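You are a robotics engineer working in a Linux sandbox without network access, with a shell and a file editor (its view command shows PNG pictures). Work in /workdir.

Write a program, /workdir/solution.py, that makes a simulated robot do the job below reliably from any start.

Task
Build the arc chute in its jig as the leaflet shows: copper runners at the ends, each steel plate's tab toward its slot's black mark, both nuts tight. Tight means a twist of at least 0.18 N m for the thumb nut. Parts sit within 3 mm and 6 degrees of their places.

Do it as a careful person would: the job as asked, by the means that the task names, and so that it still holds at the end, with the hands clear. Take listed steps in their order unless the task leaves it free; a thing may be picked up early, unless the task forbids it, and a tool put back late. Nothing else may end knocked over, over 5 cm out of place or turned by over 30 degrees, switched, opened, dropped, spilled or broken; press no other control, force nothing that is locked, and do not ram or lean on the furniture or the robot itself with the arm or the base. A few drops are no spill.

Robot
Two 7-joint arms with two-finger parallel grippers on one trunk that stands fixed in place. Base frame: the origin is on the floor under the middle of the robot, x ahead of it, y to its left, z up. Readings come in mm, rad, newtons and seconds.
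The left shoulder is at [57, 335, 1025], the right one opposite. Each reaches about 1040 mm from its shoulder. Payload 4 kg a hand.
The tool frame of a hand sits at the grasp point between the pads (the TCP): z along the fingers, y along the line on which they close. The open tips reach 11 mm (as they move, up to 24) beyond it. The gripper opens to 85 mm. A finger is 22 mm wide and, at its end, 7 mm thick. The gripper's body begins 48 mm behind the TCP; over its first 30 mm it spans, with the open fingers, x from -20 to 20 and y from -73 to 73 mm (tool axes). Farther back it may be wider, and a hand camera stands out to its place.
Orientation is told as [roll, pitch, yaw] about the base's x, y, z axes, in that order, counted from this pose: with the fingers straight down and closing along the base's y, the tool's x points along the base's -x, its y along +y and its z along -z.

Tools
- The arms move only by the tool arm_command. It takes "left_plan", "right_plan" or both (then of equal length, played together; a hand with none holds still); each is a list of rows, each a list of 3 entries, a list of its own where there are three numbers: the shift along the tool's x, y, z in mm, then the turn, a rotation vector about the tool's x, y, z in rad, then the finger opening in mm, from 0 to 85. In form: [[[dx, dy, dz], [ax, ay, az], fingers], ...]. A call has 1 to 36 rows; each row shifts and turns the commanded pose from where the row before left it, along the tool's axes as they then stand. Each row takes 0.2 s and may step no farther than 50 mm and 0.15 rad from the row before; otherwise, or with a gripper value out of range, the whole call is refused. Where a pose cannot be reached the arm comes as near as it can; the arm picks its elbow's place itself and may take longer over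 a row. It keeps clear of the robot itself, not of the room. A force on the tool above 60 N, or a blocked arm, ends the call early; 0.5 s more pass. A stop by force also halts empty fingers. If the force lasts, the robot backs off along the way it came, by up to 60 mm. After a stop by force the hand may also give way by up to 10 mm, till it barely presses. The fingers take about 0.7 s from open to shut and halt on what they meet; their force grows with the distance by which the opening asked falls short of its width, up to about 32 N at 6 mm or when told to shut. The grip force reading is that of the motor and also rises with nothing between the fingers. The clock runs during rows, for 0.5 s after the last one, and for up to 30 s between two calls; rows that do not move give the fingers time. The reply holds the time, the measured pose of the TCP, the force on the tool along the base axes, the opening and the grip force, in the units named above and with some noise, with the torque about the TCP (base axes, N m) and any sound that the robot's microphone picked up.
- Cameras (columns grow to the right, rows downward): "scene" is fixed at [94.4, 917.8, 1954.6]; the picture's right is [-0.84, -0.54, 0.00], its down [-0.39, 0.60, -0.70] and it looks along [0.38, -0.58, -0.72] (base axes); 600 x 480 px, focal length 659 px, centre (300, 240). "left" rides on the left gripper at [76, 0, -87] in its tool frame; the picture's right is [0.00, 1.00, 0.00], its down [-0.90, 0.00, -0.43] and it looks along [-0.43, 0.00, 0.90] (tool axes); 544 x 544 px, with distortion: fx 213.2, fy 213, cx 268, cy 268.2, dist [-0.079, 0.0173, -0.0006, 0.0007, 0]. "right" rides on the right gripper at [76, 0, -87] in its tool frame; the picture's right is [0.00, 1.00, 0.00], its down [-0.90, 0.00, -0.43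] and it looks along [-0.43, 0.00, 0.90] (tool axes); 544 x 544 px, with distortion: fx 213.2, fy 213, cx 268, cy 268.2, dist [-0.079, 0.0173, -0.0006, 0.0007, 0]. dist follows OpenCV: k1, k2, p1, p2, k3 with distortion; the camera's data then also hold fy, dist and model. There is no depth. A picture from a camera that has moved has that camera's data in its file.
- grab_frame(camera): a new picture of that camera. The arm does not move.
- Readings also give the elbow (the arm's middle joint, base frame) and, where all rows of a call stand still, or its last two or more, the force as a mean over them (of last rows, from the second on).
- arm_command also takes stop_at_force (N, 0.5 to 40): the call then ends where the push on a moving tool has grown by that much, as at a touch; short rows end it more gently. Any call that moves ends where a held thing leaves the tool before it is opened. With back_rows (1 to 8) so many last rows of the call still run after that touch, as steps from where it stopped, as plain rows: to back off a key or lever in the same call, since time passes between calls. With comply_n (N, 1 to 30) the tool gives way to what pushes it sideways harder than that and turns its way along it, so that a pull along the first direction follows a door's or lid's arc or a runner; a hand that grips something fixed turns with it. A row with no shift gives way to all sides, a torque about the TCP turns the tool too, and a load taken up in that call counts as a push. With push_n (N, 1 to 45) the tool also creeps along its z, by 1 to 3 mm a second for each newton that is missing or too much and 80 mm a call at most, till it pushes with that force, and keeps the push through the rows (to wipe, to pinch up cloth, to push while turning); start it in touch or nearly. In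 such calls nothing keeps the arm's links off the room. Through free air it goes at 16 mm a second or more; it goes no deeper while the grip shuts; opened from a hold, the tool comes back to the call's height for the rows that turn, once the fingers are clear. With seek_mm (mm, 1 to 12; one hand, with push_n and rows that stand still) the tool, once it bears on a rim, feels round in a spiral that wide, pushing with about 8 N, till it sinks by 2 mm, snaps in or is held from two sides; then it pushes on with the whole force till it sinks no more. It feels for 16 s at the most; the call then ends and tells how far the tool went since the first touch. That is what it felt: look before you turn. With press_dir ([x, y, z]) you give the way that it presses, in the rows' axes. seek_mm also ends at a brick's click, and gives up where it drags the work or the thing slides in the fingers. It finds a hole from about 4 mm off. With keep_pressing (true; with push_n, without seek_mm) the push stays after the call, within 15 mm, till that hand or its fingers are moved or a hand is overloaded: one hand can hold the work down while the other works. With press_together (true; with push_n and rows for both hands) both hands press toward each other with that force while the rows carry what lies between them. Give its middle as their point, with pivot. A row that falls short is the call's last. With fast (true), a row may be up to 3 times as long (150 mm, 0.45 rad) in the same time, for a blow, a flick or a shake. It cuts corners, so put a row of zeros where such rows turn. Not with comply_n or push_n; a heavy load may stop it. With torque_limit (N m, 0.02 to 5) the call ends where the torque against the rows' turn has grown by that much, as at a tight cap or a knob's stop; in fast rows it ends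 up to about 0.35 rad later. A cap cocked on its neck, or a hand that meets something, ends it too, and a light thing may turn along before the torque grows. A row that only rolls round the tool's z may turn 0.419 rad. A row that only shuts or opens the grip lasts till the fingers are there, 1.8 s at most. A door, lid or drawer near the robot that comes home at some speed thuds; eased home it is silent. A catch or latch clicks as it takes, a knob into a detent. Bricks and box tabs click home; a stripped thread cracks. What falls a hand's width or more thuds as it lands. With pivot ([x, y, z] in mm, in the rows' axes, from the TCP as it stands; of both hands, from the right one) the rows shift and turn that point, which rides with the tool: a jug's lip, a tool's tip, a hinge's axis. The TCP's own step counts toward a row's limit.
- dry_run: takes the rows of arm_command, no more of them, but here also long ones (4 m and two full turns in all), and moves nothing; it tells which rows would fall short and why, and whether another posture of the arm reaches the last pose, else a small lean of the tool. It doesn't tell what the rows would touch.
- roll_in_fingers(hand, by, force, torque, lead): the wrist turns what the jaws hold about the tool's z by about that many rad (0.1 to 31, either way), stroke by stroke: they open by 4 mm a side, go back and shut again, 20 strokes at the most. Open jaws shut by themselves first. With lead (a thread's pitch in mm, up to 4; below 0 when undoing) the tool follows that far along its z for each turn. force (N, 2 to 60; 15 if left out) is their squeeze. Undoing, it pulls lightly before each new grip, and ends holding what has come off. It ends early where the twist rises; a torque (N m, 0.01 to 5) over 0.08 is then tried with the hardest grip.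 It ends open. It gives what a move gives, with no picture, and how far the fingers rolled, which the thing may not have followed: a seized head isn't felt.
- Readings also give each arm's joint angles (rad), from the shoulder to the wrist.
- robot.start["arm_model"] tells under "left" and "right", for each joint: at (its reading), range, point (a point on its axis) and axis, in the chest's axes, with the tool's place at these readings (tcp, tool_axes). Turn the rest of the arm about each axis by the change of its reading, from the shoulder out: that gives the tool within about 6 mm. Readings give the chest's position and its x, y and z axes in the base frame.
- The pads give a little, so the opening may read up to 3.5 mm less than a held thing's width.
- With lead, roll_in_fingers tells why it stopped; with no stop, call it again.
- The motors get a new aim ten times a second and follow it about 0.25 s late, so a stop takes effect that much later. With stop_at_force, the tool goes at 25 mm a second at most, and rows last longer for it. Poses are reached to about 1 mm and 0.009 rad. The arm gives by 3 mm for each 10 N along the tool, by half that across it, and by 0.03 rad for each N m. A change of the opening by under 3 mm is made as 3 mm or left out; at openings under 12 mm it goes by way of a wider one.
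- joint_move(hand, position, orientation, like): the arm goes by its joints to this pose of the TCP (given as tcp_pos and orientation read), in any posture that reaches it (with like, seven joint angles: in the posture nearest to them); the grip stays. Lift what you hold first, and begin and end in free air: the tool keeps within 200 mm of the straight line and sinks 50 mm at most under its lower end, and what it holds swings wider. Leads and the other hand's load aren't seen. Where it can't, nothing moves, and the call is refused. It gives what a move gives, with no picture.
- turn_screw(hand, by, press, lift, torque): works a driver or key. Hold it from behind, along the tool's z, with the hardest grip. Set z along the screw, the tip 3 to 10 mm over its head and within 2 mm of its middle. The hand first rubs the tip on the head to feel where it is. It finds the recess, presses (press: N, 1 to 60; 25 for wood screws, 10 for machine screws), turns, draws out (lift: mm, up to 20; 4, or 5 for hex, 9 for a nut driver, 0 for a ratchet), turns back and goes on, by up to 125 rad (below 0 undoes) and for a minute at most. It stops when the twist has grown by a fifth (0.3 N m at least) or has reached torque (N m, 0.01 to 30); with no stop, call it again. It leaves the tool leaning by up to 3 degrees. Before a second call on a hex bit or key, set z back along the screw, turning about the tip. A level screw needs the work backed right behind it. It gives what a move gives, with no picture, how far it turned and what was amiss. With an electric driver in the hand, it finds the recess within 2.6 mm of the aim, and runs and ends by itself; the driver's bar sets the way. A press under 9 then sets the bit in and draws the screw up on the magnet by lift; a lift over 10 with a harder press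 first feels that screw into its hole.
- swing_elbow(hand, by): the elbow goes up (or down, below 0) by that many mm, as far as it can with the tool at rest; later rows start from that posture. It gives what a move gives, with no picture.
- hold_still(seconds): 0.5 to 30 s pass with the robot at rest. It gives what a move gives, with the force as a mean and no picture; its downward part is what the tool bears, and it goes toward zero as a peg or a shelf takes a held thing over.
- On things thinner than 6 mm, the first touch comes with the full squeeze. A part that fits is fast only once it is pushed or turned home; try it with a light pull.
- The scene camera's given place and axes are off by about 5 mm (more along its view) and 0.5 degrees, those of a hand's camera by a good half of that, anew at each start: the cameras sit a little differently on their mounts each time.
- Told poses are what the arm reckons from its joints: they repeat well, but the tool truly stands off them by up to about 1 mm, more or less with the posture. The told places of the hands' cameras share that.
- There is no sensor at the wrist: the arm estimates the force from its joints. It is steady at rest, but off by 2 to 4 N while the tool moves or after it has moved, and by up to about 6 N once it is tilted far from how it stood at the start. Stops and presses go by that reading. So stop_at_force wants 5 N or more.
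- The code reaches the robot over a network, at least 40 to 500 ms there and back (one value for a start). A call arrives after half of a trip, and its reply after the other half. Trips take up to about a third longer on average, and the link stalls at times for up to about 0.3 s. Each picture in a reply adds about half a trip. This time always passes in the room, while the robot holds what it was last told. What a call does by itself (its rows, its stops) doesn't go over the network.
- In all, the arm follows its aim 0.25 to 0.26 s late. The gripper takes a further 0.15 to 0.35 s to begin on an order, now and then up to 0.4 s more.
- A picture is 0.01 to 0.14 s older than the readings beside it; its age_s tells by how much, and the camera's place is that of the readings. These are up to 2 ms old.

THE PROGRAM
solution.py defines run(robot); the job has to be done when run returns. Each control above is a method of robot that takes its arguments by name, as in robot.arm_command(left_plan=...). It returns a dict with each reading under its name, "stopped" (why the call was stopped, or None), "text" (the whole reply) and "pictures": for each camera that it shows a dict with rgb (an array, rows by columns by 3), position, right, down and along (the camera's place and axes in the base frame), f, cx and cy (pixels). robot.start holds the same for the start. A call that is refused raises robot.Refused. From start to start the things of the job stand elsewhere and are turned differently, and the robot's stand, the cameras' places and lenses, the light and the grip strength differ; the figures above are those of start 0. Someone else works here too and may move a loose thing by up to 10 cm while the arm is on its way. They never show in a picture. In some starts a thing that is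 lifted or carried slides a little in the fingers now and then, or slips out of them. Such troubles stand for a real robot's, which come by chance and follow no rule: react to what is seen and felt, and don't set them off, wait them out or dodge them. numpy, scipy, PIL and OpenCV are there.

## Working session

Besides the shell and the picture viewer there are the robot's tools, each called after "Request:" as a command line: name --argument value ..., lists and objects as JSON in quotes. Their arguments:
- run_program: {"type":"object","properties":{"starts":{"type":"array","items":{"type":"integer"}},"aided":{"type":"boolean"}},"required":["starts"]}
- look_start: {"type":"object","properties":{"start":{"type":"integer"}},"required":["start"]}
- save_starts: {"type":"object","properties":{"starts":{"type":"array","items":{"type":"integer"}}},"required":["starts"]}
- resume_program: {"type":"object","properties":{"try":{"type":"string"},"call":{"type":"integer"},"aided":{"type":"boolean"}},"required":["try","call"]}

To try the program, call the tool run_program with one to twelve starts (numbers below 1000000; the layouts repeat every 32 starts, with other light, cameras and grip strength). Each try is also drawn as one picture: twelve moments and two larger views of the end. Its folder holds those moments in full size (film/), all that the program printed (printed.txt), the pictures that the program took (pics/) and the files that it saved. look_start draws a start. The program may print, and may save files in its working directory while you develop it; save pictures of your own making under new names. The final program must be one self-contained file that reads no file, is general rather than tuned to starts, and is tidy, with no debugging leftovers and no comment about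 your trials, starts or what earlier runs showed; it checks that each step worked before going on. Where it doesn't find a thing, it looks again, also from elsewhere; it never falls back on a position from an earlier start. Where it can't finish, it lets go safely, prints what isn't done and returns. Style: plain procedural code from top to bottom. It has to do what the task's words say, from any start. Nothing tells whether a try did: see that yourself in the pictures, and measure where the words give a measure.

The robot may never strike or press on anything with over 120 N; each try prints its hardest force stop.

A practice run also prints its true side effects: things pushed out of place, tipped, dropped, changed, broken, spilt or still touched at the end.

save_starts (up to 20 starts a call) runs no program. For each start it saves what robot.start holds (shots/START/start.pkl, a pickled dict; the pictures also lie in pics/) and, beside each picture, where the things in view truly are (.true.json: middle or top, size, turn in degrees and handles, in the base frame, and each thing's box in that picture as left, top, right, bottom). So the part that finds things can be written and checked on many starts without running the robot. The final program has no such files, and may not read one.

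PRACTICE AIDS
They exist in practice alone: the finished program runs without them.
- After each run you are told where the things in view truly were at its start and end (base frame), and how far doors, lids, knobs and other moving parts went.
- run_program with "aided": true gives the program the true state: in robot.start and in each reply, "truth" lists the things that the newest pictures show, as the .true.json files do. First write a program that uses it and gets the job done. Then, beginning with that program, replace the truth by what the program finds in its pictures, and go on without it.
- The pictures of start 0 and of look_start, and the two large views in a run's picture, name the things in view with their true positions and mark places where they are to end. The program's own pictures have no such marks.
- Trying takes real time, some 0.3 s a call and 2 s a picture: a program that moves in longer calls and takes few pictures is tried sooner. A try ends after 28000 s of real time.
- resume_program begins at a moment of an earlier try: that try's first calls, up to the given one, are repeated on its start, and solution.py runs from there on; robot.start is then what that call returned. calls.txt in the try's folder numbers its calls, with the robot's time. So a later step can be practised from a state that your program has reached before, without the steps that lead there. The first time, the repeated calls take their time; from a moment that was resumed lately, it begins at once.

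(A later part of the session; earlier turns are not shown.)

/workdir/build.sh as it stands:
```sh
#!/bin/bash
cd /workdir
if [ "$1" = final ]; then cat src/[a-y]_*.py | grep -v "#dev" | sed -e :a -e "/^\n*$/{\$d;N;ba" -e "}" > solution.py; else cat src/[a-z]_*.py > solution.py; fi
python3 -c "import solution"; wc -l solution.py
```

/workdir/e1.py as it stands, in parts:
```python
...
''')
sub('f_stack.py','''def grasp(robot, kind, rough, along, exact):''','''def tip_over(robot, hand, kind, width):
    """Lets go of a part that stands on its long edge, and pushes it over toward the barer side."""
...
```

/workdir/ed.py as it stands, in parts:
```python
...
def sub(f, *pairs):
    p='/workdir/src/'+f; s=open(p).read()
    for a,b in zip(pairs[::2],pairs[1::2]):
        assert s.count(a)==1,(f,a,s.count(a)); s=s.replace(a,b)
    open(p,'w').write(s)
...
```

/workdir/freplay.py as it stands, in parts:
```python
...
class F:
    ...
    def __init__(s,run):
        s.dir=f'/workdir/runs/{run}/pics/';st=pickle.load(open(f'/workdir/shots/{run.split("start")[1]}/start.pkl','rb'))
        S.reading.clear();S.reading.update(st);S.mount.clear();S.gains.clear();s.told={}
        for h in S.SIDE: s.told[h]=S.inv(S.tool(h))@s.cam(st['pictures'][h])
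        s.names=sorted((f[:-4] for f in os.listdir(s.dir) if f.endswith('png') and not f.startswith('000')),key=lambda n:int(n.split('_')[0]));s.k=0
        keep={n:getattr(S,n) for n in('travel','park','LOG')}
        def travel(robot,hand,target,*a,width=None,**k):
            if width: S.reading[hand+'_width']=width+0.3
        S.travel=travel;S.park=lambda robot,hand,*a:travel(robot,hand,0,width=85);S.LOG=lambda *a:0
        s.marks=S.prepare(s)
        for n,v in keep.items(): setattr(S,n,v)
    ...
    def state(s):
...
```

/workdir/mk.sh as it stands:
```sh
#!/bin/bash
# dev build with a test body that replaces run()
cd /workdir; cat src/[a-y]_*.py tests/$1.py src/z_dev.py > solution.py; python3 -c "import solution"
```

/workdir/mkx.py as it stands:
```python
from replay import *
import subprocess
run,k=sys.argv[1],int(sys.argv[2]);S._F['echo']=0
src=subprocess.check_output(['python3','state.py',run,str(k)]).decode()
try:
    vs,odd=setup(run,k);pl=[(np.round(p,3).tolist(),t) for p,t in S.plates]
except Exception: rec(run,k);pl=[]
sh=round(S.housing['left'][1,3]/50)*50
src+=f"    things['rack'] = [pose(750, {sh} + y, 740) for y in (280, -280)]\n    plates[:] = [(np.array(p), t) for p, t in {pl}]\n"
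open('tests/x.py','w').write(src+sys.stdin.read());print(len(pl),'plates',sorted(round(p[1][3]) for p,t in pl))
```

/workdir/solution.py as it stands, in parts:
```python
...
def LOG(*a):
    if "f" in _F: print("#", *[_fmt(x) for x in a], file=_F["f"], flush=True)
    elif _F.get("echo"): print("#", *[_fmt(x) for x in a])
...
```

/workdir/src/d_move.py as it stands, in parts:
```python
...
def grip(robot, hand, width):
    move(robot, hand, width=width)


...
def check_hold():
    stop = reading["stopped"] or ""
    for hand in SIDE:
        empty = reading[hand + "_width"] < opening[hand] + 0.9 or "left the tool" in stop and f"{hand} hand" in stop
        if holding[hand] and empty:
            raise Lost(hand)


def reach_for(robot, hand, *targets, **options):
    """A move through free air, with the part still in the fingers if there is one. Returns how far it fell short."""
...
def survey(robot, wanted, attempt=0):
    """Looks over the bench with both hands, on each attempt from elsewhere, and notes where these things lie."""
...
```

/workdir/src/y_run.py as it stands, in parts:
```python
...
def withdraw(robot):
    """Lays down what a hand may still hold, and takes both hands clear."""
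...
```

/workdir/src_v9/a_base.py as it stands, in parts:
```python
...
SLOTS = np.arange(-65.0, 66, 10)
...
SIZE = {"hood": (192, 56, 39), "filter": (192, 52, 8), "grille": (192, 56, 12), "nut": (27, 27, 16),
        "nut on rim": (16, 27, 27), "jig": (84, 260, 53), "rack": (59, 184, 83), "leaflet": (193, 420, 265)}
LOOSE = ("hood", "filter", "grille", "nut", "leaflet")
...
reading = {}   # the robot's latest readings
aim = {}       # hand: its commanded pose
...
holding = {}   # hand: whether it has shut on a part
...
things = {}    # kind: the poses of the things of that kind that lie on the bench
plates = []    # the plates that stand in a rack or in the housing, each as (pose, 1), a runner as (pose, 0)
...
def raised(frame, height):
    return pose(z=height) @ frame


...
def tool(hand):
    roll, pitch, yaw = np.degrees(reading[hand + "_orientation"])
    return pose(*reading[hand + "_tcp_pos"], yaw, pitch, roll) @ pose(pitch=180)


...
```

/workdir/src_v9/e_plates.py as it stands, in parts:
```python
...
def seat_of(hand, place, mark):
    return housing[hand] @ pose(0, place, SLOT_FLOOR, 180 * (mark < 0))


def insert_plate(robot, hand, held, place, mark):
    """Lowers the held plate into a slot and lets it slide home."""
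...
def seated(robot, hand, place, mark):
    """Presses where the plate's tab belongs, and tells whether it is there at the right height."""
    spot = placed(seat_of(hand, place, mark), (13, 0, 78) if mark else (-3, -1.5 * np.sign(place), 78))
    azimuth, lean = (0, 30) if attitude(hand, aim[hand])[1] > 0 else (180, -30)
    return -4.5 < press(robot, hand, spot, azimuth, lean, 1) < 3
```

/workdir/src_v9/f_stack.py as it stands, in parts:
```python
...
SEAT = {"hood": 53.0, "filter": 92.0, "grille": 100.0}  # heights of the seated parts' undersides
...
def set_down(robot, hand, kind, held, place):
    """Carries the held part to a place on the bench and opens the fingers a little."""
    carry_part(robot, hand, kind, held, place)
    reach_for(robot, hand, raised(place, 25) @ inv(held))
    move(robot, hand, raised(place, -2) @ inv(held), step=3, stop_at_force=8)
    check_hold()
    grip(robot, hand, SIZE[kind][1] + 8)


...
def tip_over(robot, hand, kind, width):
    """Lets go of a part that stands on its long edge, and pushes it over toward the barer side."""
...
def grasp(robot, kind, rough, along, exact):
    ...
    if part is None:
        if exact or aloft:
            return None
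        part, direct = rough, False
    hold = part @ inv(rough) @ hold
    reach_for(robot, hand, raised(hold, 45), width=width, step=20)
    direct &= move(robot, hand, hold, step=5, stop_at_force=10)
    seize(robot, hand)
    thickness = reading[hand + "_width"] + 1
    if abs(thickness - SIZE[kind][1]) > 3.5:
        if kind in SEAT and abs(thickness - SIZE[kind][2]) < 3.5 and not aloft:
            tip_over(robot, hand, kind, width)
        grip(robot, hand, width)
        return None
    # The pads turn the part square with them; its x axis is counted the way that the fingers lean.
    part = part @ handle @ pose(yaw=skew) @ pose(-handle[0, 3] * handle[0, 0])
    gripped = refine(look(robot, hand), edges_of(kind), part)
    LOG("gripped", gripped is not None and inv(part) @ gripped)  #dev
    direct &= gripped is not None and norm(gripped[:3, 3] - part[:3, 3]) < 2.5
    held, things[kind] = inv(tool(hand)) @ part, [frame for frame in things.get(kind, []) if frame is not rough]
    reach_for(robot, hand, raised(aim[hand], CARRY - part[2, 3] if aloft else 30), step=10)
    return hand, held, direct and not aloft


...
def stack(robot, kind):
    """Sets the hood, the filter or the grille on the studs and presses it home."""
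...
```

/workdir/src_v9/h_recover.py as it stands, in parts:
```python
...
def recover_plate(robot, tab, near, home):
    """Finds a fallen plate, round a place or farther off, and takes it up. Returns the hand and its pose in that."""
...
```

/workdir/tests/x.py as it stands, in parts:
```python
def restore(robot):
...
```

```bash
cd /workdir; python3 - <<'E'
from ed import *
sub('f_stack.py','''    thickness = reading[hand + "_width"] + 1
    if abs(thickness - SIZE[kind][1]) > 3.5:
        if kind in SEAT and abs(thickness - SIZE[kind][2]) < 3.5 and not aloft:
            tip_over(robot, hand, kind, width)
        grip(robot, hand, width)
        return None
''','''    thickness = reading[hand + "_width"] + 1
    if abs(thickness - SIZE[kind][1]) > 3.5:
        direct, tilted = False, kind in SEAT and thickness > SIZE[kind][2] + 3.5
        if not tilted:
            if kind in SEAT and thickness > SIZE[kind][2] - 3.5 and not aloft:
                tip_over(robot, hand, kind, width)
            grip(robot, hand, width)
            return None
''','''    check_hold()
    grip(robot, hand, SIZE[kind][1] + 8)
''','''    check_hold()
    grip(robot, hand, min(reading[hand + "_width"] + 9, 85))
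''')
E
grep -n "^49[0-8] " runs/060_start156/log.txt | cut -c1-150; grep -n "SABOTAGE" -A8 runs/060_start156/log.txt | tail -9 | cut -c1-120; sed -n 74,90p runs/061_start1029/calls.txt | tr '\n' ';'; cat state.py
```

```text
635:490 t1265 l stack>bring>bring>reach_for <612.4 52.6 933.5 | -60.7 -34.7 179.7> w 70.7 F [0.2, -0.7, 2.8] Tz 0.19 J-0.4,1.0,-1.4,1.6,1.0,0.8,-0.0  
636:491 t1269 l stack>bring>bring>take>survey>park>travel>reach_for <508.3 269.9 1079.8 | 0.1 -25.4 -179.8> w 85.0 F [-0.6, 0.2, 3.3] Tz -0.03 J-1.0,0
637:492 t1270 l stack>bring>bring>take>survey>park>travel>reach_for <509.8 269.7 1079.8 | 0.2 -24.7 179.7> w 85.0 F [-0.1, -0.4, 3.4] Tz -0.01 J-1.0,0
638:493 t1271 l stack>bring>bring>take>survey>park>unwind <509.9 269.9 1080.1 | 0.1 -24.9 179.9> w 85.0 F [-0.8, 0.0, 3.1] Tz 0.01 J-1.0,0.3,-1.5,1.8,
639:494 t1275 l stack>bring>bring>take>survey>park>unwind <510.5 270.1 1079.7 | 0.2 -25.1 179.9> w 85.0 F [0.5, -1.3, 3.7] Tz 0.17 J-0.2,0.1,-0.5,1.8,
640:495 t1278 r stack>bring>bring>take>survey>park>travel>reach_for <509.8 -270.0 1079.8 | 0.0 -25.2 179.9> w 85.0 F [0.1, -1.3, 4.0] Tz 0.23 J-0.0,0.
641:496 PIC p076 left stack>bring>bring>take>survey
642:497 PIC p077 right stack>bring>bring>take>survey
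650:498 t1286 r stack>bring>bring>take>grasp>park>travel>reach_for <470.0 -450.3 1079.4 | 0.0 -25.2 179.9> w 85.0 F [-0.9, 0.5, 3.5] Tz 0.01 J-0.4,0.0
631:# SABOTAGE
632-488 t1262 l stack>bring>bring>thread>carry_part>travel>reach_for <613.2 52.7 883.2 | -60.7 -34.7 179.6> w 0.0 F [1.7
633-# LOST hood <613.2 52.7 883.2 | -60.7 -34.7 179.6>
634-489 t1263 l stack>bring>bring>grip <613.2 52.7 883.2 | -60.7 -34.7 179.6> w 70.7 F [1.8, 0.7, 3.4] Tz 0.05 J-0.4,1.1
635-490 t1265 l stack>bring>bring>reach_for <612.4 52.6 933.5 | -60.7 -34.7 179.7> w 70.7 F [0.2, -0.7, 2.8] Tz 0.19 J-0
636-491 t1269 l stack>bring>bring>take>survey>park>travel>reach_for <508.3 269.9 1079.8 | 0.1 -25.4 -179.8> w 85.0 F [-0
637-492 t1270 l stack>bring>bring>take>survey>park>travel>reach_for <509.8 269.7 1079.8 | 0.2 -24.7 179.7> w 85.0 F [-0.
638-493 t1271 l stack>bring>bring>take>survey>park>unwind <509.9 269.9 1080.1 | 0.1 -24.9 179.9> w 85.0 F [-0.8, 0.0, 3.
639-494 t1275 l stack>bring>bring>take>survey>park>unwind <510.5 270.1 1079.7 | 0.2 -25.1 179.9> w 85.0 F [0.5, -1.3, 3.
74 184.2 s arm_command;75 184.3 s grab_frame;76 186.4 s arm_command;77 188.9 s arm_command;78 191.0 s arm_command;79 191.1 s grab_frame;80 192.7 s arm_command;81 198.8 s arm_command;82 199.8 s arm_command;83 202.3 s arm_command;84 203.5 s arm_command;85 204.7 s arm_command;86 206.9 s arm_command;87 208.0 s arm_command;88 208.9 s arm_command;89 210.3 s arm_command;90 211.1 s arm_command;import sys,pickle,numpy as np
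d=pickle.load(open(f'/workdir/runs/{sys.argv[1]}/p{int(sys.argv[2]):03d}.pkl','rb'))
print("def restore(robot):\n    reading.update(robot.start)")
for n in('mount','gains','housing'):
    for h,v in d[n].items(): print(f"    {n}['{h}'] = np.array({np.round(np.array(v,float),6).tolist()})")
print("    for h in SIDE: aim[h], opening[h], holding[h] = tool(h), (0 if reading[h+'_finger_force'] > 15 else min(85, round(reading[h+'_width']))), reading[h+'_finger_force'] > 15")
print("    things['jig'] = [housing['left']]")
```

```bash
cd /workdir; python3 mkx.py 060_start156 76 <<'E'
def run(robot):
    restore(robot); holding.update(left=False, right=False)
    plates.clear()
    for place in SLOTS: plates.append((seat_of("left", place, 1), 0))
    try: stack(robot, "hood"); print("hood done")
    except Unfinished as e: print(e)
    withdraw(robot)
E
./mk.sh x
```

```text
14 plates [-65, -55, -46, -35, -26, -15, -5, 4, 15, 24, 34, 45, 55, 64]
```

Request:
resume_program --try "060_start156" --call 490 --aided true

```text
start 156: the program ran to its end; ended at 1454 s after 76 calls; force stops 0; side effects: none; picture: runs/063_start156/film.png
truly, at the start (base frame, mm): arc runner middle [750.0, 345.0, 784.0], turned -90.0 degrees; splitter plate middle [750.0, 323.0, 784.0], turned -90.0 degrees; splitter plate middle [750.0, 301.0, 784.0], turned -90.0 degrees; splitter plate middle [750.0, 281.0, 784.0], turned -90.0 degrees; splitter plate middle [750.0, 259.0, 784.0], turned -90.0 degrees; splitter plate middle [750.0, 237.0, 784.0], turned -90.0 degrees; splitter plate middle [750.0, 215.0, 784.0], turned -90.0 degrees; splitter plate middle [750.0, -213.0, 784.0], turned -90.0 degrees; splitter plate middle [750.0, -235.0, 784.0], turned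 -90.0 degrees; splitter plate middle [750.0, -257.0, 784.0], turned -90.0 degrees; splitter plate middle [750.0, -281.0, 784.0], turned -90.0 degrees; splitter plate middle [750.0, -301.0, 784.0], turned -90.0 degrees; splitter plate middle [750.0, -325.0, 784.0], turned -90.0 degrees; arc runner middle [750.0, -345.0, 784.0], turned -90.0 degrees; chute hood middle [572.0, 243.0, 759.0], turned 57.0 degrees; flame filter middle [592.0, -316.0, 744.0], turned -60.0 degrees
truly, at the end (base frame, mm): arc runner middle [725.0, 64.0, 791.0], turned -90.0 degrees; splitter plate middle [725.0, -46.0, 791.0], turned 90.0 degrees; splitter plate middle [726.0, -26.0, 791.0], turned 90.0 degrees; splitter plate middle [725.0, -5.0, 791.0], turned 90.0 degrees; splitter plate middle [725.0, 14.0, 791.0], turned 90.0 degrees; splitter plate middle [726.0, 34.0, 791.0], turned 90.0 degrees; splitter plate middle [725.0, 55.0, 791.0], turned 90.0 degrees; splitter plate middle [726.0, -55.0, 791.0], turned -90.0 degrees; splitter plate middle [725.0, -35.0, 791.0], turned -90.0 degrees; splitter plate middle [726.0, -15.0, 791.0], turned -90.0 degrees; splitter plate middle [725.0, 4.0, 791.0], turned -90.0 degrees; splitter plate middle [726.0, 24.0, 791.0], turned -90.0 degrees; splitter plate middle [726.0, 45.0, 791.0], turned -90.0 degrees; arc runner middle [726.0, -65.0, 791.0], turned -90.0 degrees; chute hood middle [725.0, -1.0, 812.0], turned -90.0 degrees; flame filter middle [592.0, -316.0, 744.0], turned -60.0 degrees
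hood done
```

```bash
cd /workdir; grep "seize\|refine\|pressed\|plan\|LOST\|STOP" runs/063_start156/log.txt | cut -c1-140; cat > t27.py <<'E'
from freplay import *
f=F('061_start1029')
open('tests/x.py','w').write(f.state()+'''
def run(robot):
    restore(robot); holding.update(left=False, right=False)
    home = min((p for p, t in plates if t == 0), key=lambda p: p[1, 3])
    plates[:] = [e for e in plates if e[0] is not home]
    hand, held = recover_plate(robot, 0, tool("right")[:3, 3], home)
    insert_plate(robot, hand, held, -65, 0)
    grip(robot, hand, 6); reach_for(robot, hand, raised(aim[hand], 32), step=15)
    print(seated(robot, hand, -65, 0))
    withdraw(robot)
''')
E
python3 t27.py; ./mk.sh x
```

```text
# plan hood <612.5 75.0 740.0 | -48.0 0.0 0.0> 4.78 [left <0.0 0.0 0.0 | 0.0 0.0 0.0> 0 35 78.00 True]
# refine [-2.94 3.90 -0.26] 0.37
# plan hood <610.0 75.0 740.0 | -48.0 0.0 0.0> 4.76 [left <0.0 0.0 0.0 | 0.0 0.0 0.0> 0 35 78.00 True]
# refine [-2.15 5.93 -0.23] 0.37
# plan hood <607.5 72.5 740.0 | -48.0 0.0 0.0> 4.74 [left <0.0 0.0 0.0 | 0.0 0.0 0.0> 0 35 78.00 True]
# refine [3.96 -3.16 -1.40] 0.34
# plan hood <607.5 77.5 740.0 | -51.0 0.0 0.0> 4.78 [left <0.0 0.0 0.0 | 0.0 0.0 0.0> 0 35 78.00 True]
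# refine [-4.76 -1.31 -2.81] 0.14
35 t1359 l stack>bring>take>grasp>seize>grip <603.1 83.6 783.8 | -51.2 -35.0 179.8> w 67.9 F [-1.3, -0.5, 3.6] Tz 0.15 J-0.1,0.9,-0.5,1.9,0.
# refine [5.25 -4.33 0.29] 0.36
# plan hood <620.0 220.0 740.0 | -60.0 0.0 0.0> 5.03 [left <0.0 0.0 0.0 | 0.0 0.0 0.0> 0 35 78.00 True]
# plan hood <637.5 235.0 740.0 | -57.0 0.0 0.0> 5.13 [left <0.0 0.0 0.0 | 0.0 0.0 0.0> 0 35 78.00 True]
# refine [7.91 -0.32 -0.89] 1.00
55 t1402 l stack>bring>take>grasp>seize>grip <637.6 234.8 783.2 | -57.9 -35.0 179.8> w 56.0 F [0.8, -0.7, 3.3] Tz 0.32 J-0.6,1.1,-0.9,1.7,0.
# refine [0.53 0.15 0.03] 1.00
67 t1433 l stack>press <725.5 1.5 855.9 | -90.1 -34.9 -180.0> w 48.3 F [0.3, 1.2, 3.0] Tz 0.29 J-0.0,1.3,-1.1,0.7,0.5,1.2,1.1  STOP stopped 
# pressed [724.98 -1.17 832.00] True 0.41Traceback (most recent call last):
  File "/workdir/t27.py", line 2, in <module>
    f=F('061_start1029')
  File "/workdir/freplay.py", line 17, in __init__
    s.marks=S.prepare(s)
            ~~~~~~~~~^^^
  File "sol", line 1547, in prepare
  File "sol", line 568, in survey
  File "sol", line 563, in inner_first
  File "sol", line 563, in <lambda>
KeyError: 'left'
```

Request:
resume_program --try "061_start1029" --call 33

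```text
start 1029: the program ran to its end; ended at 518 s after 189 calls; force stops 0; side effects: none; picture: runs/064_start1029/film.png
truly, at the start (base frame, mm): arc runner middle [750.0, 345.0, 784.0], turned -90.0 degrees; splitter plate middle [750.0, 323.0, 784.0], turned -90.0 degrees; splitter plate middle [750.0, 301.0, 784.0], turned -90.0 degrees; splitter plate middle [750.0, 281.0, 784.0], turned -90.0 degrees; splitter plate middle [750.0, 259.0, 784.0], turned -90.0 degrees; splitter plate middle [750.0, 237.0, 784.0], turned -90.0 degrees; splitter plate middle [750.0, 215.0, 784.0], turned -90.0 degrees; splitter plate middle [750.0, -213.0, 784.0], turned -90.0 degrees; splitter plate middle [750.0, -235.0, 784.0], turned -90.0 degrees; splitter plate middle [750.0, -257.0, 784.0], turned -90.0 degrees; splitter plate middle [750.0, -281.0, 784.0], turned -90.0 degrees; splitter plate middle [750.0, -301.0, 784.0], turned -90.0 degrees; splitter plate middle [750.0, -325.0, 784.0], turned -90.0 degrees; arc runner middle [750.0, -345.0, 784.0], turned -90.0 degrees; chute hood middle [593.0, 238.0, 759.0], turned 32.0 degrees; flame filter middle [551.0, -320.0, 744.0], turned -77.0 degrees
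truly, at the end (base frame, mm): arc runner middle [750.0, 345.0, 784.0], turned -90.0 degrees; splitter plate middle [750.0, 323.0, 784.0], turned -90.0 degrees; splitter plate middle [750.0, 301.0, 784.0], turned -90.0 degrees; splitter plate middle [750.0, 281.0, 784.0], turned -90.0 degrees; splitter plate middle [750.0, 259.0, 784.0], turned -90.0 degrees; splitter plate middle [750.0, 237.0, 784.0], turned -90.0 degrees; splitter plate middle [750.0, 215.0, 784.0], turned -90.0 degrees; splitter plate middle [750.0, -213.0, 784.0], turned -90.0 degrees; splitter plate middle [750.0, -235.0, 784.0], turned -90.0 degrees; splitter plate middle [750.0, -257.0, 784.0], turned -90.0 degrees; splitter plate middle [750.0, -281.0, 784.0], turned -90.0 degrees; splitter plate middle [750.0, -301.0, 784.0], turned -90.0 degrees; splitter plate middle [761.0, -326.0, 784.0], turned -90.0 degrees; arc runner middle [762.0, -348.0, 784.0], turned -90.0 degrees; chute hood middle [540.0, 218.0, 759.0], turned -90.0 degrees; flame filter middle [551.0, -320.0, 744.0], turned -77.0 degrees
the hood could not be found or picked up
```

```bash
cd /workdir; sed -i 's/for h in S.SIDE: s.told\[h\]=/for h in S.SIDE: S.aim[h]=S.tool(h); s.told[h]=/' freplay.py; python3 t27.py && ./mk.sh x && tail -12 tests/x.py | cut -c1-110
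```

```text
    things['rack'] = [np.array(p) for p in [[[1.0, 0.0, 0.0, 748.869], [-0.0, 1.0, 0.0, 281.339], [0.0, 0.0, 1
    plates[:] = [(np.array(p), t) for p, t in [([[1.0, 0.0, 0.0, 748.855], [-0.0, 1.0, 0.0, 215.339], [0.0, 0.

def run(robot):
    restore(robot); holding.update(left=False, right=False)
    home = min((p for p, t in plates if t == 0), key=lambda p: p[1, 3])
    plates[:] = [e for e in plates if e[0] is not home]
    hand, held = recover_plate(robot, 0, tool("right")[:3, 3], home)
    insert_plate(robot, hand, held, -65, 0)
    grip(robot, hand, 6); reach_for(robot, hand, raised(aim[hand], 32), step=15)
    print(seated(robot, hand, -65, 0))
    withdraw(robot)
```

Request:
resume_program --try "061_start1029" --call 33

```text
start 1029: the program ran to its end; ended at 176 s after 38 calls; force stops 0; side effects: none; picture: runs/065_start1029/film.png
truly, at the start (base frame, mm): arc runner middle [750.0, 345.0, 784.0], turned -90.0 degrees; splitter plate middle [750.0, 323.0, 784.0], turned -90.0 degrees; splitter plate middle [750.0, 301.0, 784.0], turned -90.0 degrees; splitter plate middle [750.0, 281.0, 784.0], turned -90.0 degrees; splitter plate middle [750.0, 259.0, 784.0], turned -90.0 degrees; splitter plate middle [750.0, 237.0, 784.0], turned -90.0 degrees; splitter plate middle [750.0, 215.0, 784.0], turned -90.0 degrees; splitter plate middle [750.0, -213.0, 784.0], turned -90.0 degrees; splitter plate middle [750.0, -235.0, 784.0], turned -90.0 degrees; splitter plate middle [750.0, -257.0, 784.0], turned -90.0 degrees; splitter plate middle [750.0, -281.0, 784.0], turned -90.0 degrees; splitter plate middle [750.0, -301.0, 784.0], turned -90.0 degrees; splitter plate middle [750.0, -325.0, 784.0], turned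 -90.0 degrees; arc runner middle [750.0, -345.0, 784.0], turned -90.0 degrees; chute hood middle [593.0, 238.0, 759.0], turned 32.0 degrees; flame filter middle [551.0, -320.0, 744.0], turned -77.0 degrees
truly, at the end (base frame, mm): arc runner middle [750.0, 345.0, 784.0], turned -90.0 degrees; splitter plate middle [750.0, 323.0, 784.0], turned -90.0 degrees; splitter plate middle [750.0, 301.0, 784.0], turned -90.0 degrees; splitter plate middle [750.0, 281.0, 784.0], turned -90.0 degrees; splitter plate middle [750.0, 259.0, 784.0], turned -90.0 degrees; splitter plate middle [750.0, 237.0, 784.0], turned -90.0 degrees; splitter plate middle [750.0, 215.0, 784.0], turned -90.0 degrees; splitter plate middle [750.0, -213.0, 784.0], turned -90.0 degrees; splitter plate middle [750.0, -235.0, 784.0], turned -90.0 degrees; splitter plate middle [750.0, -257.0, 784.0], turned -90.0 degrees; splitter plate middle [750.0, -281.0, 784.0], turned -90.0 degrees; splitter plate middle [750.0, -301.0, 784.0], turned -90.0 degrees; splitter plate middle [750.0, -323.0, 784.0], turned -90.0 degrees; arc runner middle [726.0, -65.0, 791.0], turned -90.0 degrees; chute hood middle [593.0, 238.0, 759.0], turned 32.0 degrees; flame filter middle [551.0, -320.0, 744.0], turned -77.0 degrees
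True
```

```bash
cd /workdir; python3 - <<'E'
s=open('tests/x.py').read()
s=s[:s.index('def run(')]+'''def run(robot):
    restore(robot); holding.update(left=False, right=False)
    print(tool("right")[:3, 3], tool("left")[:3, 3])
    survey(robot, LOOSE)
    print({k: [np.round(p[:2, 3]).tolist() for p in things[k]] for k in LOOSE})
    plates[:] = [(seat_of("left", place, 1), 0) for place in SLOTS] + plates
    withdraw(robot)
'''
open('tests/x.py','w').write(s)
E
./mk.sh x
```

```text
(no output)
```

Request:
resume_program --try "061_start1029" --call 85

```text
start 1029: the program ran to its end; ended at 229 s after 9 calls; force stops 0; side effects: none; picture: runs/066_start1029/film.png
truly, at the start (base frame, mm): arc runner middle [750.0, 345.0, 784.0], turned -90.0 degrees; splitter plate middle [750.0, 323.0, 784.0], turned -90.0 degrees; splitter plate middle [750.0, 301.0, 784.0], turned -90.0 degrees; splitter plate middle [750.0, 281.0, 784.0], turned -90.0 degrees; splitter plate middle [750.0, 259.0, 784.0], turned -90.0 degrees; splitter plate middle [750.0, 237.0, 784.0], turned -90.0 degrees; splitter plate middle [750.0, 215.0, 784.0], turned -90.0 degrees; splitter plate middle [750.0, -213.0, 784.0], turned -90.0 degrees; splitter plate middle [750.0, -235.0, 784.0], turned -90.0 degrees; splitter plate middle [750.0, -257.0, 784.0], turned -90.0 degrees; splitter plate middle [750.0, -281.0, 784.0], turned -90.0 degrees; splitter plate middle [750.0, -301.0, 784.0], turned -90.0 degrees; splitter plate middle [750.0, -325.0, 784.0], turned -90.0 degrees; arc runner middle [750.0, -345.0, 784.0], turned -90.0 degrees; chute hood middle [593.0, 238.0, 759.0], turned 32.0 degrees; flame filter middle [551.0, -320.0, 744.0],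 turned -77.0 degrees
truly, at the end (base frame, mm): arc runner middle [750.0, 345.0, 784.0], turned -90.0 degrees; splitter plate middle [750.0, 323.0, 784.0], turned -90.0 degrees; splitter plate middle [750.0, 301.0, 784.0], turned -90.0 degrees; splitter plate middle [750.0, 281.0, 784.0], turned -90.0 degrees; splitter plate middle [750.0, 259.0, 784.0], turned -90.0 degrees; splitter plate middle [750.0, 237.0, 784.0], turned -90.0 degrees; splitter plate middle [750.0, 215.0, 784.0], turned -90.0 degrees; splitter plate middle [750.0, -213.0, 784.0], turned -90.0 degrees; splitter plate middle [750.0, -235.0, 784.0], turned -90.0 degrees; splitter plate middle [750.0, -257.0, 784.0], turned -90.0 degrees; splitter plate middle [750.0, -281.0, 784.0], turned -90.0 degrees; splitter plate middle [750.0, -301.0, 784.0], turned -90.0 degrees; splitter plate middle [750.0, -325.0, 784.0], turned -90.0 degrees; arc runner middle [749.0, -344.0, 784.0], turned -90.0 degrees; chute hood middle [593.0, 238.0, 759.0], turned 32.0 degrees; flame filter middle [581.0, 380.0, 744.0], turned 60.0 degrees
[574.9 372.4 829.8] [ 470.5  450.1 1080.1]
{'hood': [[592.0, 235.0]], 'filter': [[580.0, 378.0]], 'grille': [[610.0, 5.0]], 'nut': [[718.0, -438.0], [672.0, 345.0]], 'leaflet': [[932.0, -28.0]]}
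```

```bash
cd /workdir; rm -rf src_v10; cp -r src src_v10; ./build.sh final; cp solution.py v/final_v10.py; grep -c "LOG\|_F\b\|#dev" solution.py; awk 'length>120' solution.py | wc -l; diff v/final_v9.py solution.py
```

```text
1567 solution.py
0
0
552a553,557
> def inner_first():
>     """Both hands, beginning with the one that is farther toward the other's side."""
>     return sorted(SIDE, key=lambda hand: SIDE[hand] * aim[hand][1, 3])
> 
> 
555c560
<     for hand in SIDE:
---
>     for hand in inner_first():
863c868
<     grip(robot, hand, SIZE[kind][1] + 8)
---
>     grip(robot, hand, min(reading[hand + "_width"] + 9, 85))
921,924c926,931
<         if kind in SEAT and abs(thickness - SIZE[kind][2]) < 3.5 and not aloft:
<             tip_over(robot, hand, kind, width)
<         grip(robot, hand, width)
<         return None
---
>         direct, tilted = False, kind in SEAT and thickness > SIZE[kind][2] + 3.5
>         if not tilted:
>             if kind in SEAT and thickness > SIZE[kind][2] - 3.5 and not aloft:
>                 tip_over(robot, hand, kind, width)
>             grip(robot, hand, width)
>             return None
1142c1149,1150
<         metal = (rgb[..., 0] - 1.5 * abs(rgb[..., 1:] - rgb[..., :1] * [0.6, 0.36]).sum(axis=2) - 40) / 90
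---
>         red, green, blue = np.moveaxis(rgb, 2, 0)
>         metal = np.minimum((red - green - 0.7 * abs(green - blue - 0.2 * red) + 10) / 45, (red - 80) / 50)
1221c1229
<     bright += boxes_of("jig", things["jig"][0])[:3]
---
>     bright += boxes_of("jig", things["jig"][0])[:3 if tab else None]
1528c1536
<     for hand in SIDE:
---
>     for hand in inner_first():
```

Request:
run_program --starts '[1035,1036,1038,1039,1040,1041,1042,1043,1044,1045,1046,1047]'

```text
start 1035: the program ran to its end; ended at 1453 s after 571 calls; force stops 0; side effects: none; picture: runs/067_start1035/film.png
truly, at the start (base frame, mm): arc runner middle [750.0, 345.0, 784.0], turned -90.0 degrees; splitter plate middle [750.0, 323.0, 784.0], turned -90.0 degrees; splitter plate middle [750.0, 301.0, 784.0], turned -90.0 degrees; splitter plate middle [750.0, 281.0, 784.0], turned -90.0 degrees; splitter plate middle [750.0, 259.0, 784.0], turned -90.0 degrees; splitter plate middle [750.0, 237.0, 784.0], turned -90.0 degrees; splitter plate middle [750.0, 215.0, 784.0], turned -90.0 degrees; splitter plate middle [750.0, -213.0, 784.0], turned -90.0 degrees; splitter plate middle [750.0, -235.0, 784.0], turned -90.0 degrees; splitter plate middle [750.0, -257.0, 784.0], turned -90.0 degrees; splitter plate middle [750.0, -281.0, 784.0], turned -90.0 degrees; splitter plate middle [750.0, -301.0, 784.0], turned -90.0 degrees; splitter plate middle [750.0, -325.0, 784.0], turned -90.0 degrees; arc runner middle [750.0, -345.0, 784.0], turned -90.0 degrees; chute hood middle [555.0, 149.0, 759.0], turned 116.0 degrees; flame filter middle [622.0, -308.0, 744.0], turned -59.0 degrees
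truly, at the end (base frame, mm): chute hood middle [725.0, 0.0, 812.0], turned 90.0 degrees; flame filter middle [724.0, 0.0, 836.0], turned 90.0 degrees; vent grille middle [725.0, 0.0, 846.0], turned 90.0 degrees; thumb nut middle [725.0, 83.0, 860.0], turned -64.0 degrees; thumb nut middle [725.0, -83.0, 860.0], turned 79.0 degrees
The arc chute is built and both nuts are tight.

start 1036: the program ran to its end; ended at 1655 s after 674 calls; force stops 0; side effects: none; picture: runs/067_start1036/film.png
truly, at the start (base frame, mm): arc runner middle [750.0, 295.0, 784.0], turned -90.0 degrees; splitter plate middle [750.0, 273.0, 784.0], turned -90.0 degrees; splitter plate middle [750.0, 251.0, 784.0], turned -90.0 degrees; splitter plate middle [750.0, 231.0, 784.0], turned -90.0 degrees; splitter plate middle [750.0, 209.0, 784.0], turned -90.0 degrees; splitter plate middle [750.0, 187.0, 784.0], turned -90.0 degrees; splitter plate middle [750.0, 165.0, 784.0], turned -90.0 degrees; splitter plate middle [750.0, -263.0, 784.0], turned -90.0 degrees; splitter plate middle [750.0, -285.0, 784.0], turned -90.0 degrees; splitter plate middle [750.0, -307.0, 784.0], turned -90.0 degrees; splitter plate middle [750.0, -331.0, 784.0], turned -90.0 degrees; splitter plate middle [750.0, -351.0, 784.0], turned -90.0 degrees; splitter plate middle [750.0, -375.0, 784.0], turned -90.0 degrees; arc runner middle [750.0, -395.0, 784.0], turned -90.0 degrees; chute hood middle [610.0, 221.0, 759.0], turned 84.0 degrees; flame filter middle [592.0, -328.0, 744.0], turned 134.0 degrees
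truly, at the end (base frame, mm): chute hood middle [725.0, -50.0, 812.0], turned 90.0 degrees; flame filter middle [725.0, -50.0, 836.0], turned -90.0 degrees; vent grille middle [725.0, -50.0, 846.0], turned 90.0 degrees; thumb nut middle [725.0, 33.0, 860.0], turned 173.0 degrees; thumb nut middle [725.0, -133.0, 860.0], turned 39.0 degrees
The arc chute is built and both nuts are tight.

start 1038: the program ran to its end; ended at 1547 s after 622 calls; force stops 0; side effects: none; picture: runs/067_start1038/film.png
truly, at the start (base frame, mm): arc runner middle [750.0, 345.0, 784.0], turned -90.0 degrees; splitter plate middle [750.0, 323.0, 784.0], turned -90.0 degrees; splitter plate middle [750.0, 301.0, 784.0], turned -90.0 degrees; splitter plate middle [750.0, 281.0, 784.0], turned -90.0 degrees; splitter plate middle [750.0, 259.0, 784.0], turned -90.0 degrees; splitter plate middle [750.0, 237.0, 784.0], turned -90.0 degrees; splitter plate middle [750.0, 215.0, 784.0], turned -90.0 degrees; splitter plate middle [750.0, -213.0, 784.0], turned -90.0 degrees; splitter plate middle [750.0, -235.0, 784.0], turned -90.0 degrees; splitter plate middle [750.0, -257.0, 784.0], turned -90.0 degrees; splitter plate middle [750.0, -281.0, 784.0], turned -90.0 degrees; splitter plate middle [750.0, -301.0, 784.0], turned -90.0 degrees; splitter plate middle [750.0, -325.0, 784.0], turned -90.0 degrees; arc runner middle [750.0, -345.0, 784.0], turned -90.0 degrees; chute hood middle [587.0, 254.0, 759.0], turned -50.0 degrees; flame filter middle [614.0, -266.0, 744.0], turned 90.0 degrees
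truly, at the end (base frame, mm): chute hood middle [725.0, 0.0, 812.0], turned -90.0 degrees; flame filter middle [725.0, 0.0, 836.0], turned 90.0 degrees; vent grille middle [725.0, 0.0, 846.0], turned 90.0 degrees; thumb nut middle [725.0, 83.0, 860.0], turned -159.0 degrees; thumb nut middle [725.0, -83.0, 860.0], turned 92.0 degrees
The arc chute is built and both nuts are tight.

start 1039: the program ran to its end; ended at 1591 s after 620 calls; force stops 0; side effects: none; picture: runs/067_start1039/film.png
truly, at the start (base frame, mm): arc runner middle [750.0, 295.0, 784.0], turned -90.0 degrees; splitter plate middle [750.0, 273.0, 784.0], turned -90.0 degrees; splitter plate middle [750.0, 251.0, 784.0], turned -90.0 degrees; splitter plate middle [750.0, 231.0, 784.0], turned -90.0 degrees; splitter plate middle [750.0, 209.0, 784.0], turned -90.0 degrees; splitter plate middle [750.0, 187.0, 784.0], turned -90.0 degrees; splitter plate middle [750.0, 165.0, 784.0], turned -90.0 degrees; splitter plate middle [750.0, -263.0, 784.0], turned -90.0 degrees; splitter plate middle [750.0, -285.0, 784.0], turned -90.0 degrees; splitter plate middle [750.0, -307.0, 784.0], turned -90.0 degrees; splitter plate middle [750.0, -331.0, 784.0], turned -90.0 degrees; splitter plate middle [750.0, -351.0, 784.0], turned -90.0 degrees; splitter plate middle [750.0, -375.0, 784.0], turned -90.0 degrees; arc runner middle [750.0, -395.0, 784.0], turned -90.0 degrees; chute hood middle [601.0, 143.0, 759.0], turned 28.0 degrees; flame filter middle [582.0, -233.0, 744.0], turned -23.0 degrees
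truly, at the end (base frame, mm): chute hood middle [725.0, -50.0, 812.0], turned -90.0 degrees; flame filter middle [725.0, -50.0, 836.0], turned 90.0 degrees; vent grille middle [725.0, -50.0, 846.0], turned -90.0 degrees; thumb nut middle [725.0, 33.0, 860.0], turned -61.0 degrees; thumb nut middle [725.0, -133.0, 860.0], turned -101.0 degrees
The arc chute is built and both nuts are tight.

start 1040: the program ran to its end; ended at 1724 s after 695 calls; force stops 0; side effects: none; picture: runs/067_start1040/film.png
truly, at the start (base frame, mm): arc runner middle [750.0, 295.0, 784.0], turned -90.0 degrees; splitter plate middle [750.0, 273.0, 784.0], turned -90.0 degrees; splitter plate middle [750.0, 251.0, 784.0], turned -90.0 degrees; splitter plate middle [750.0, 231.0, 784.0], turned -90.0 degrees; splitter plate middle [750.0, 209.0, 784.0], turned -90.0 degrees; splitter plate middle [750.0, 187.0, 784.0], turned -90.0 degrees; splitter plate middle [750.0, 165.0, 784.0], turned -90.0 degrees; splitter plate middle [750.0, -263.0, 784.0], turned -90.0 degrees; splitter plate middle [750.0, -285.0, 784.0], turned -90.0 degrees; splitter plate middle [750.0, -307.0, 784.0], turned -90.0 degrees; splitter plate middle [750.0, -331.0, 784.0], turned -90.0 degrees; splitter plate middle [750.0, -351.0, 784.0], turned -90.0 degrees; splitter plate middle [750.0, -375.0, 784.0], turned -90.0 degrees; arc runner middle [750.0, -395.0, 784.0], turned -90.0 degrees; chute hood middle [586.0, 170.0, 759.0], turned 172.0 degrees; flame filter middle [558.0, -386.0, 744.0], turned -111.0 degrees
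truly, at the end (base frame, mm): chute hood middle [725.0, -50.0, 812.0], turned 90.0 degrees; flame filter middle [725.0, -50.0, 836.0], turned -90.0 degrees; vent grille middle [725.0, -50.0, 846.0], turned -90.0 degrees; thumb nut middle [725.0, 32.0, 860.0], turned 23.0 degrees; thumb nut middle [725.0, -134.0, 860.0], turned -29.0 degrees
The arc chute is built and both nuts are tight.

start 1041: the program ran to its end; ended at 2289 s after 959 calls; force stops 0; side effects: none; picture: runs/067_start1041/film.png
truly, at the start (base frame, mm): arc runner middle [750.0, 245.0, 784.0], turned -90.0 degrees; splitter plate middle [750.0, 223.0, 784.0], turned -90.0 degrees; splitter plate middle [750.0, 201.0, 784.0], turned -90.0 degrees; splitter plate middle [750.0, 181.0, 784.0], turned -90.0 degrees; splitter plate middle [750.0, 159.0, 784.0], turned -90.0 degrees; splitter plate middle [750.0, 137.0, 784.0], turned -90.0 degrees; splitter plate middle [750.0, 115.0, 784.0], turned -90.0 degrees; splitter plate middle [750.0, -313.0, 784.0], turned -90.0 degrees; splitter plate middle [750.0, -335.0, 784.0], turned -90.0 degrees; splitter plate middle [750.0, -357.0, 784.0], turned -90.0 degrees; splitter plate middle [750.0, -381.0, 784.0], turned -90.0 degrees; splitter plate middle [750.0, -401.0, 784.0], turned -90.0 degrees; splitter plate middle [750.0, -425.0, 784.0], turned -90.0 degrees; arc runner middle [750.0, -445.0, 784.0], turned -90.0 degrees; chute hood middle [662.0, 213.0, 759.0], turned -93.0 degrees; flame filter middle [629.0, -339.0, 744.0], turned -98.0 degrees
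truly, at the end (base frame, mm): chute hood middle [725.0, -100.0, 812.0], turned -90.0 degrees; flame filter middle [725.0, -100.0, 836.0], turned -90.0 degrees; vent grille middle [725.0, -100.0, 846.0], turned -90.0 degrees; thumb nut middle [725.0, -18.0, 860.0], turned -125.0 degrees; thumb nut middle [725.0, -184.0, 860.0], turned 128.0 degrees
The arc chute is built and both nuts are tight.

start 1042: the program ran to its end; ended at 1669 s after 663 calls; force stops 0; side effects: none; picture: runs/067_start1042/film.png
truly, at the start (base frame, mm): arc runner middle [750.0, 395.0, 784.0], turned -90.0 degrees; splitter plate middle [750.0, 373.0, 784.0], turned -90.0 degrees; splitter plate middle [750.0, 351.0, 784.0], turned -90.0 degrees; splitter plate middle [750.0, 331.0, 784.0], turned -90.0 degrees; splitter plate middle [750.0, 309.0, 784.0], turned -90.0 degrees; splitter plate middle [750.0, 287.0, 784.0], turned -90.0 degrees; splitter plate middle [750.0, 265.0, 784.0], turned -90.0 degrees; splitter plate middle [750.0, -163.0, 784.0], turned -90.0 degrees; splitter plate middle [750.0, -185.0, 784.0], turned -90.0 degrees; splitter plate middle [750.0, -207.0, 784.0], turned -90.0 degrees; splitter plate middle [750.0, -231.0, 784.0], turned -90.0 degrees; splitter plate middle [750.0, -251.0, 784.0], turned -90.0 degrees; splitter plate middle [750.0, -275.0, 784.0], turned -90.0 degrees; arc runner middle [750.0, -295.0, 784.0], turned -90.0 degrees; chute hood middle [566.0, 323.0, 759.0], turned 102.0 degrees; flame filter middle [631.0, -156.0, 744.0], turned 98.0 degrees
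truly, at the end (base frame, mm): chute hood middle [724.0, 49.0, 812.0], turned 90.0 degrees; flame filter middle [725.0, 49.0, 836.0], turned 90.0 degrees; vent grille middle [725.0, 50.0, 846.0], turned -90.0 degrees; thumb nut middle [725.0, 132.0, 860.0], turned -1.0 degrees; thumb nut middle [725.0, -34.0, 860.0], turned 63.0 degrees
The arc chute is built and both nuts are tight.

start 1043: the program ran to its end; ended at 1585 s after 652 calls; force stops 0; side effects: none; picture: runs/067_start1043/film.png
truly, at the start (base frame, mm): arc runner middle [750.0, 345.0, 784.0], turned -90.0 degrees; splitter plate middle [750.0, 323.0, 784.0], turned -90.0 degrees; splitter plate middle [750.0, 301.0, 784.0], turned -90.0 degrees; splitter plate middle [750.0, 281.0, 784.0], turned -90.0 degrees; splitter plate middle [750.0, 259.0, 784.0], turned -90.0 degrees; splitter plate middle [750.0, 237.0, 784.0], turned -90.0 degrees; splitter plate middle [750.0, 215.0, 784.0], turned -90.0 degrees; splitter plate middle [750.0, -213.0, 784.0], turned -90.0 degrees; splitter plate middle [750.0, -235.0, 784.0], turned -90.0 degrees; splitter plate middle [750.0, -257.0, 784.0], turned -90.0 degrees; splitter plate middle [750.0, -281.0, 784.0], turned -90.0 degrees; splitter plate middle [750.0, -301.0, 784.0], turned -90.0 degrees; splitter plate middle [750.0, -325.0, 784.0], turned -90.0 degrees; arc runner middle [750.0, -345.0, 784.0], turned -90.0 degrees; chute hood middle [728.0, 483.0, 759.0], turned 152.0 degrees; flame filter middle [607.0, -279.0, 744.0], turned -44.0 degrees
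truly, at the end (base frame, mm): chute hood middle [724.0, 0.0, 812.0], turned 90.0 degrees; flame filter middle [725.0, 0.0, 836.0], turned 90.0 degrees; vent grille middle [725.0, 0.0, 846.0], turned -90.0 degrees; thumb nut middle [725.0, 82.0, 860.0], turned 35.0 degrees; thumb nut middle [725.0, -84.0, 860.0], turned -180.0 degrees
The arc chute is built and both nuts are tight.

start 1044: the program ran to its end; ended at 1657 s after 622 calls; force stops 0; side effects: none; picture: runs/067_start1044/film.png
truly, at the start (base frame, mm): arc runner middle [750.0, 345.0, 784.0], turned -90.0 degrees; splitter plate middle [750.0, 323.0, 784.0], turned -90.0 degrees; splitter plate middle [750.0, 301.0, 784.0], turned -90.0 degrees; splitter plate middle [750.0, 281.0, 784.0], turned -90.0 degrees; splitter plate middle [750.0, 259.0, 784.0], turned -90.0 degrees; splitter plate middle [750.0, 237.0, 784.0], turned -90.0 degrees; splitter plate middle [750.0, 215.0, 784.0], turned -90.0 degrees; splitter plate middle [750.0, -213.0, 784.0], turned -90.0 degrees; splitter plate middle [750.0, -235.0, 784.0], turned -90.0 degrees; splitter plate middle [750.0, -257.0, 784.0], turned -90.0 degrees; splitter plate middle [750.0, -281.0, 784.0], turned -90.0 degrees; splitter plate middle [750.0, -301.0, 784.0], turned -90.0 degrees; splitter plate middle [750.0, -325.0, 784.0], turned -90.0 degrees; arc runner middle [750.0, -345.0, 784.0], turned -90.0 degrees; chute hood middle [590.0, 158.0, 759.0], turned -68.0 degrees; flame filter middle [672.0, -244.0, 744.0], turned 88.0 degrees
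truly, at the end (base frame, mm): chute hood middle [725.0, -1.0, 812.0], turned -90.0 degrees; flame filter middle [724.0, 0.0, 836.0], turned 90.0 degrees; vent grille middle [725.0, 0.0, 846.0], turned 90.0 degrees; thumb nut middle [725.0, 82.0, 860.0], turned -116.0 degrees; thumb nut middle [725.0, -84.0, 860.0], turned 77.0 degrees
The arc chute is built and both nuts are tight.

start 1045: the program ran to its end; ended at 1408 s after 586 calls; force stops 0; side effects: none; picture: runs/067_start1045/film.png
truly, at the start (base frame, mm): arc runner middle [750.0, 345.0, 784.0], turned -90.0 degrees; splitter plate middle [750.0, 323.0, 784.0], turned -90.0 degrees; splitter plate middle [750.0, 301.0, 784.0], turned -90.0 degrees; splitter plate middle [750.0, 281.0, 784.0], turned -90.0 degrees; splitter plate middle [750.0, 259.0, 784.0], turned -90.0 degrees; splitter plate middle [750.0, 237.0, 784.0], turned -90.0 degrees; splitter plate middle [750.0, 215.0, 784.0], turned -90.0 degrees; splitter plate middle [750.0, -213.0, 784.0], turned -90.0 degrees; splitter plate middle [750.0, -235.0, 784.0], turned -90.0 degrees; splitter plate middle [750.0, -257.0, 784.0], turned -90.0 degrees; splitter plate middle [750.0, -281.0, 784.0], turned -90.0 degrees; splitter plate middle [750.0, -301.0, 784.0], turned -90.0 degrees; splitter plate middle [750.0, -325.0, 784.0], turned -90.0 degrees; arc runner middle [750.0, -345.0, 784.0], turned -90.0 degrees; chute hood middle [599.0, 261.0, 759.0], turned -78.0 degrees; flame filter middle [636.0, -270.0, 744.0], turned -56.0 degrees
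truly, at the end (base frame, mm): chute hood middle [725.0, 0.0, 812.0], turned -90.0 degrees; flame filter middle [725.0, 0.0, 836.0], turned 90.0 degrees; vent grille middle [725.0, 0.0, 846.0], turned 90.0 degrees; thumb nut middle [725.0, 82.0, 860.0], turned -100.0 degrees; thumb nut middle [725.0, -84.0, 860.0], turned 106.0 degrees
The arc chute is built and both nuts are tight.

start 1046: the program ran to its end; ended at 1370 s after 571 calls; force stops 0; side effects: none; picture: runs/067_start1046/film.png
truly, at the start (base frame, mm): arc runner middle [750.0, 295.0, 784.0], turned -90.0 degrees; splitter plate middle [750.0, 273.0, 784.0], turned -90.0 degrees; splitter plate middle [750.0, 251.0, 784.0], turned -90.0 degrees; splitter plate middle [750.0, 231.0, 784.0], turned -90.0 degrees; splitter plate middle [750.0, 209.0, 784.0], turned -90.0 degrees; splitter plate middle [750.0, 187.0, 784.0], turned -90.0 degrees; splitter plate middle [750.0, 165.0, 784.0], turned -90.0 degrees; splitter plate middle [750.0, -263.0, 784.0], turned -90.0 degrees; splitter plate middle [750.0, -285.0, 784.0], turned -90.0 degrees; splitter plate middle [750.0, -307.0, 784.0], turned -90.0 degrees; splitter plate middle [750.0, -331.0, 784.0], turned -90.0 degrees; splitter plate middle [750.0, -351.0, 784.0], turned -90.0 degrees; splitter plate middle [750.0, -375.0, 784.0], turned -90.0 degrees; arc runner middle [750.0, -395.0, 784.0], turned -90.0 degrees; chute hood middle [601.0, 269.0, 759.0], turned -173.0 degrees; flame filter middle [587.0, -262.0, 744.0], turned 121.0 degrees
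truly, at the end (base frame, mm): chute hood middle [725.0, -51.0, 812.0], turned 90.0 degrees; flame filter middle [725.0, -50.0, 836.0], turned -90.0 degrees; vent grille middle [725.0, -50.0, 846.0], turned -90.0 degrees; thumb nut middle [725.0, 33.0, 860.0], turned -97.0 degrees; thumb nut middle [725.0, -133.0, 860.0], turned -173.0 degrees
The arc chute is built and both nuts are tight.

start 1047: the program ran to its end; ended at 1741 s after 625 calls; force stops 0; side effects: none; picture: runs/067_start1047/film.png
truly, at the start (base frame, mm): arc runner middle [750.0, 395.0, 784.0], turned -90.0 degrees; splitter plate middle [750.0, 373.0, 784.0], turned -90.0 degrees; splitter plate middle [750.0, 351.0, 784.0], turned -90.0 degrees; splitter plate middle [750.0, 331.0, 784.0], turned -90.0 degrees; splitter plate middle [750.0, 309.0, 784.0], turned -90.0 degrees; splitter plate middle [750.0, 287.0, 784.0], turned -90.0 degrees; splitter plate middle [750.0, 265.0, 784.0], turned -90.0 degrees; splitter plate middle [750.0, -163.0, 784.0], turned -90.0 degrees; splitter plate middle [750.0, -185.0, 784.0], turned -90.0 degrees; splitter plate middle [750.0, -207.0, 784.0], turned -90.0 degrees; splitter plate middle [750.0, -231.0, 784.0], turned -90.0 degrees; splitter plate middle [750.0, -251.0, 784.0], turned -90.0 degrees; splitter plate middle [750.0, -275.0, 784.0], turned -90.0 degrees; arc runner middle [750.0, -295.0, 784.0], turned -90.0 degrees; chute hood middle [603.0, 256.0, 759.0], turned 166.0 degrees; flame filter middle [564.0, -257.0, 744.0], turned 58.0 degrees
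truly, at the end (base frame, mm): chute hood middle [724.0, 49.0, 812.0], turned 90.0 degrees; flame filter middle [725.0, 50.0, 836.0], turned 90.0 degrees; vent grille middle [725.0, 49.0, 846.0], turned -90.0 degrees; thumb nut middle [725.0, 132.0, 860.0], turned 47.0 degrees; thumb nut middle [725.0, -34.0, 860.0], turned -19.0 degrees
The arc chute is built and both nuts are tight.
```

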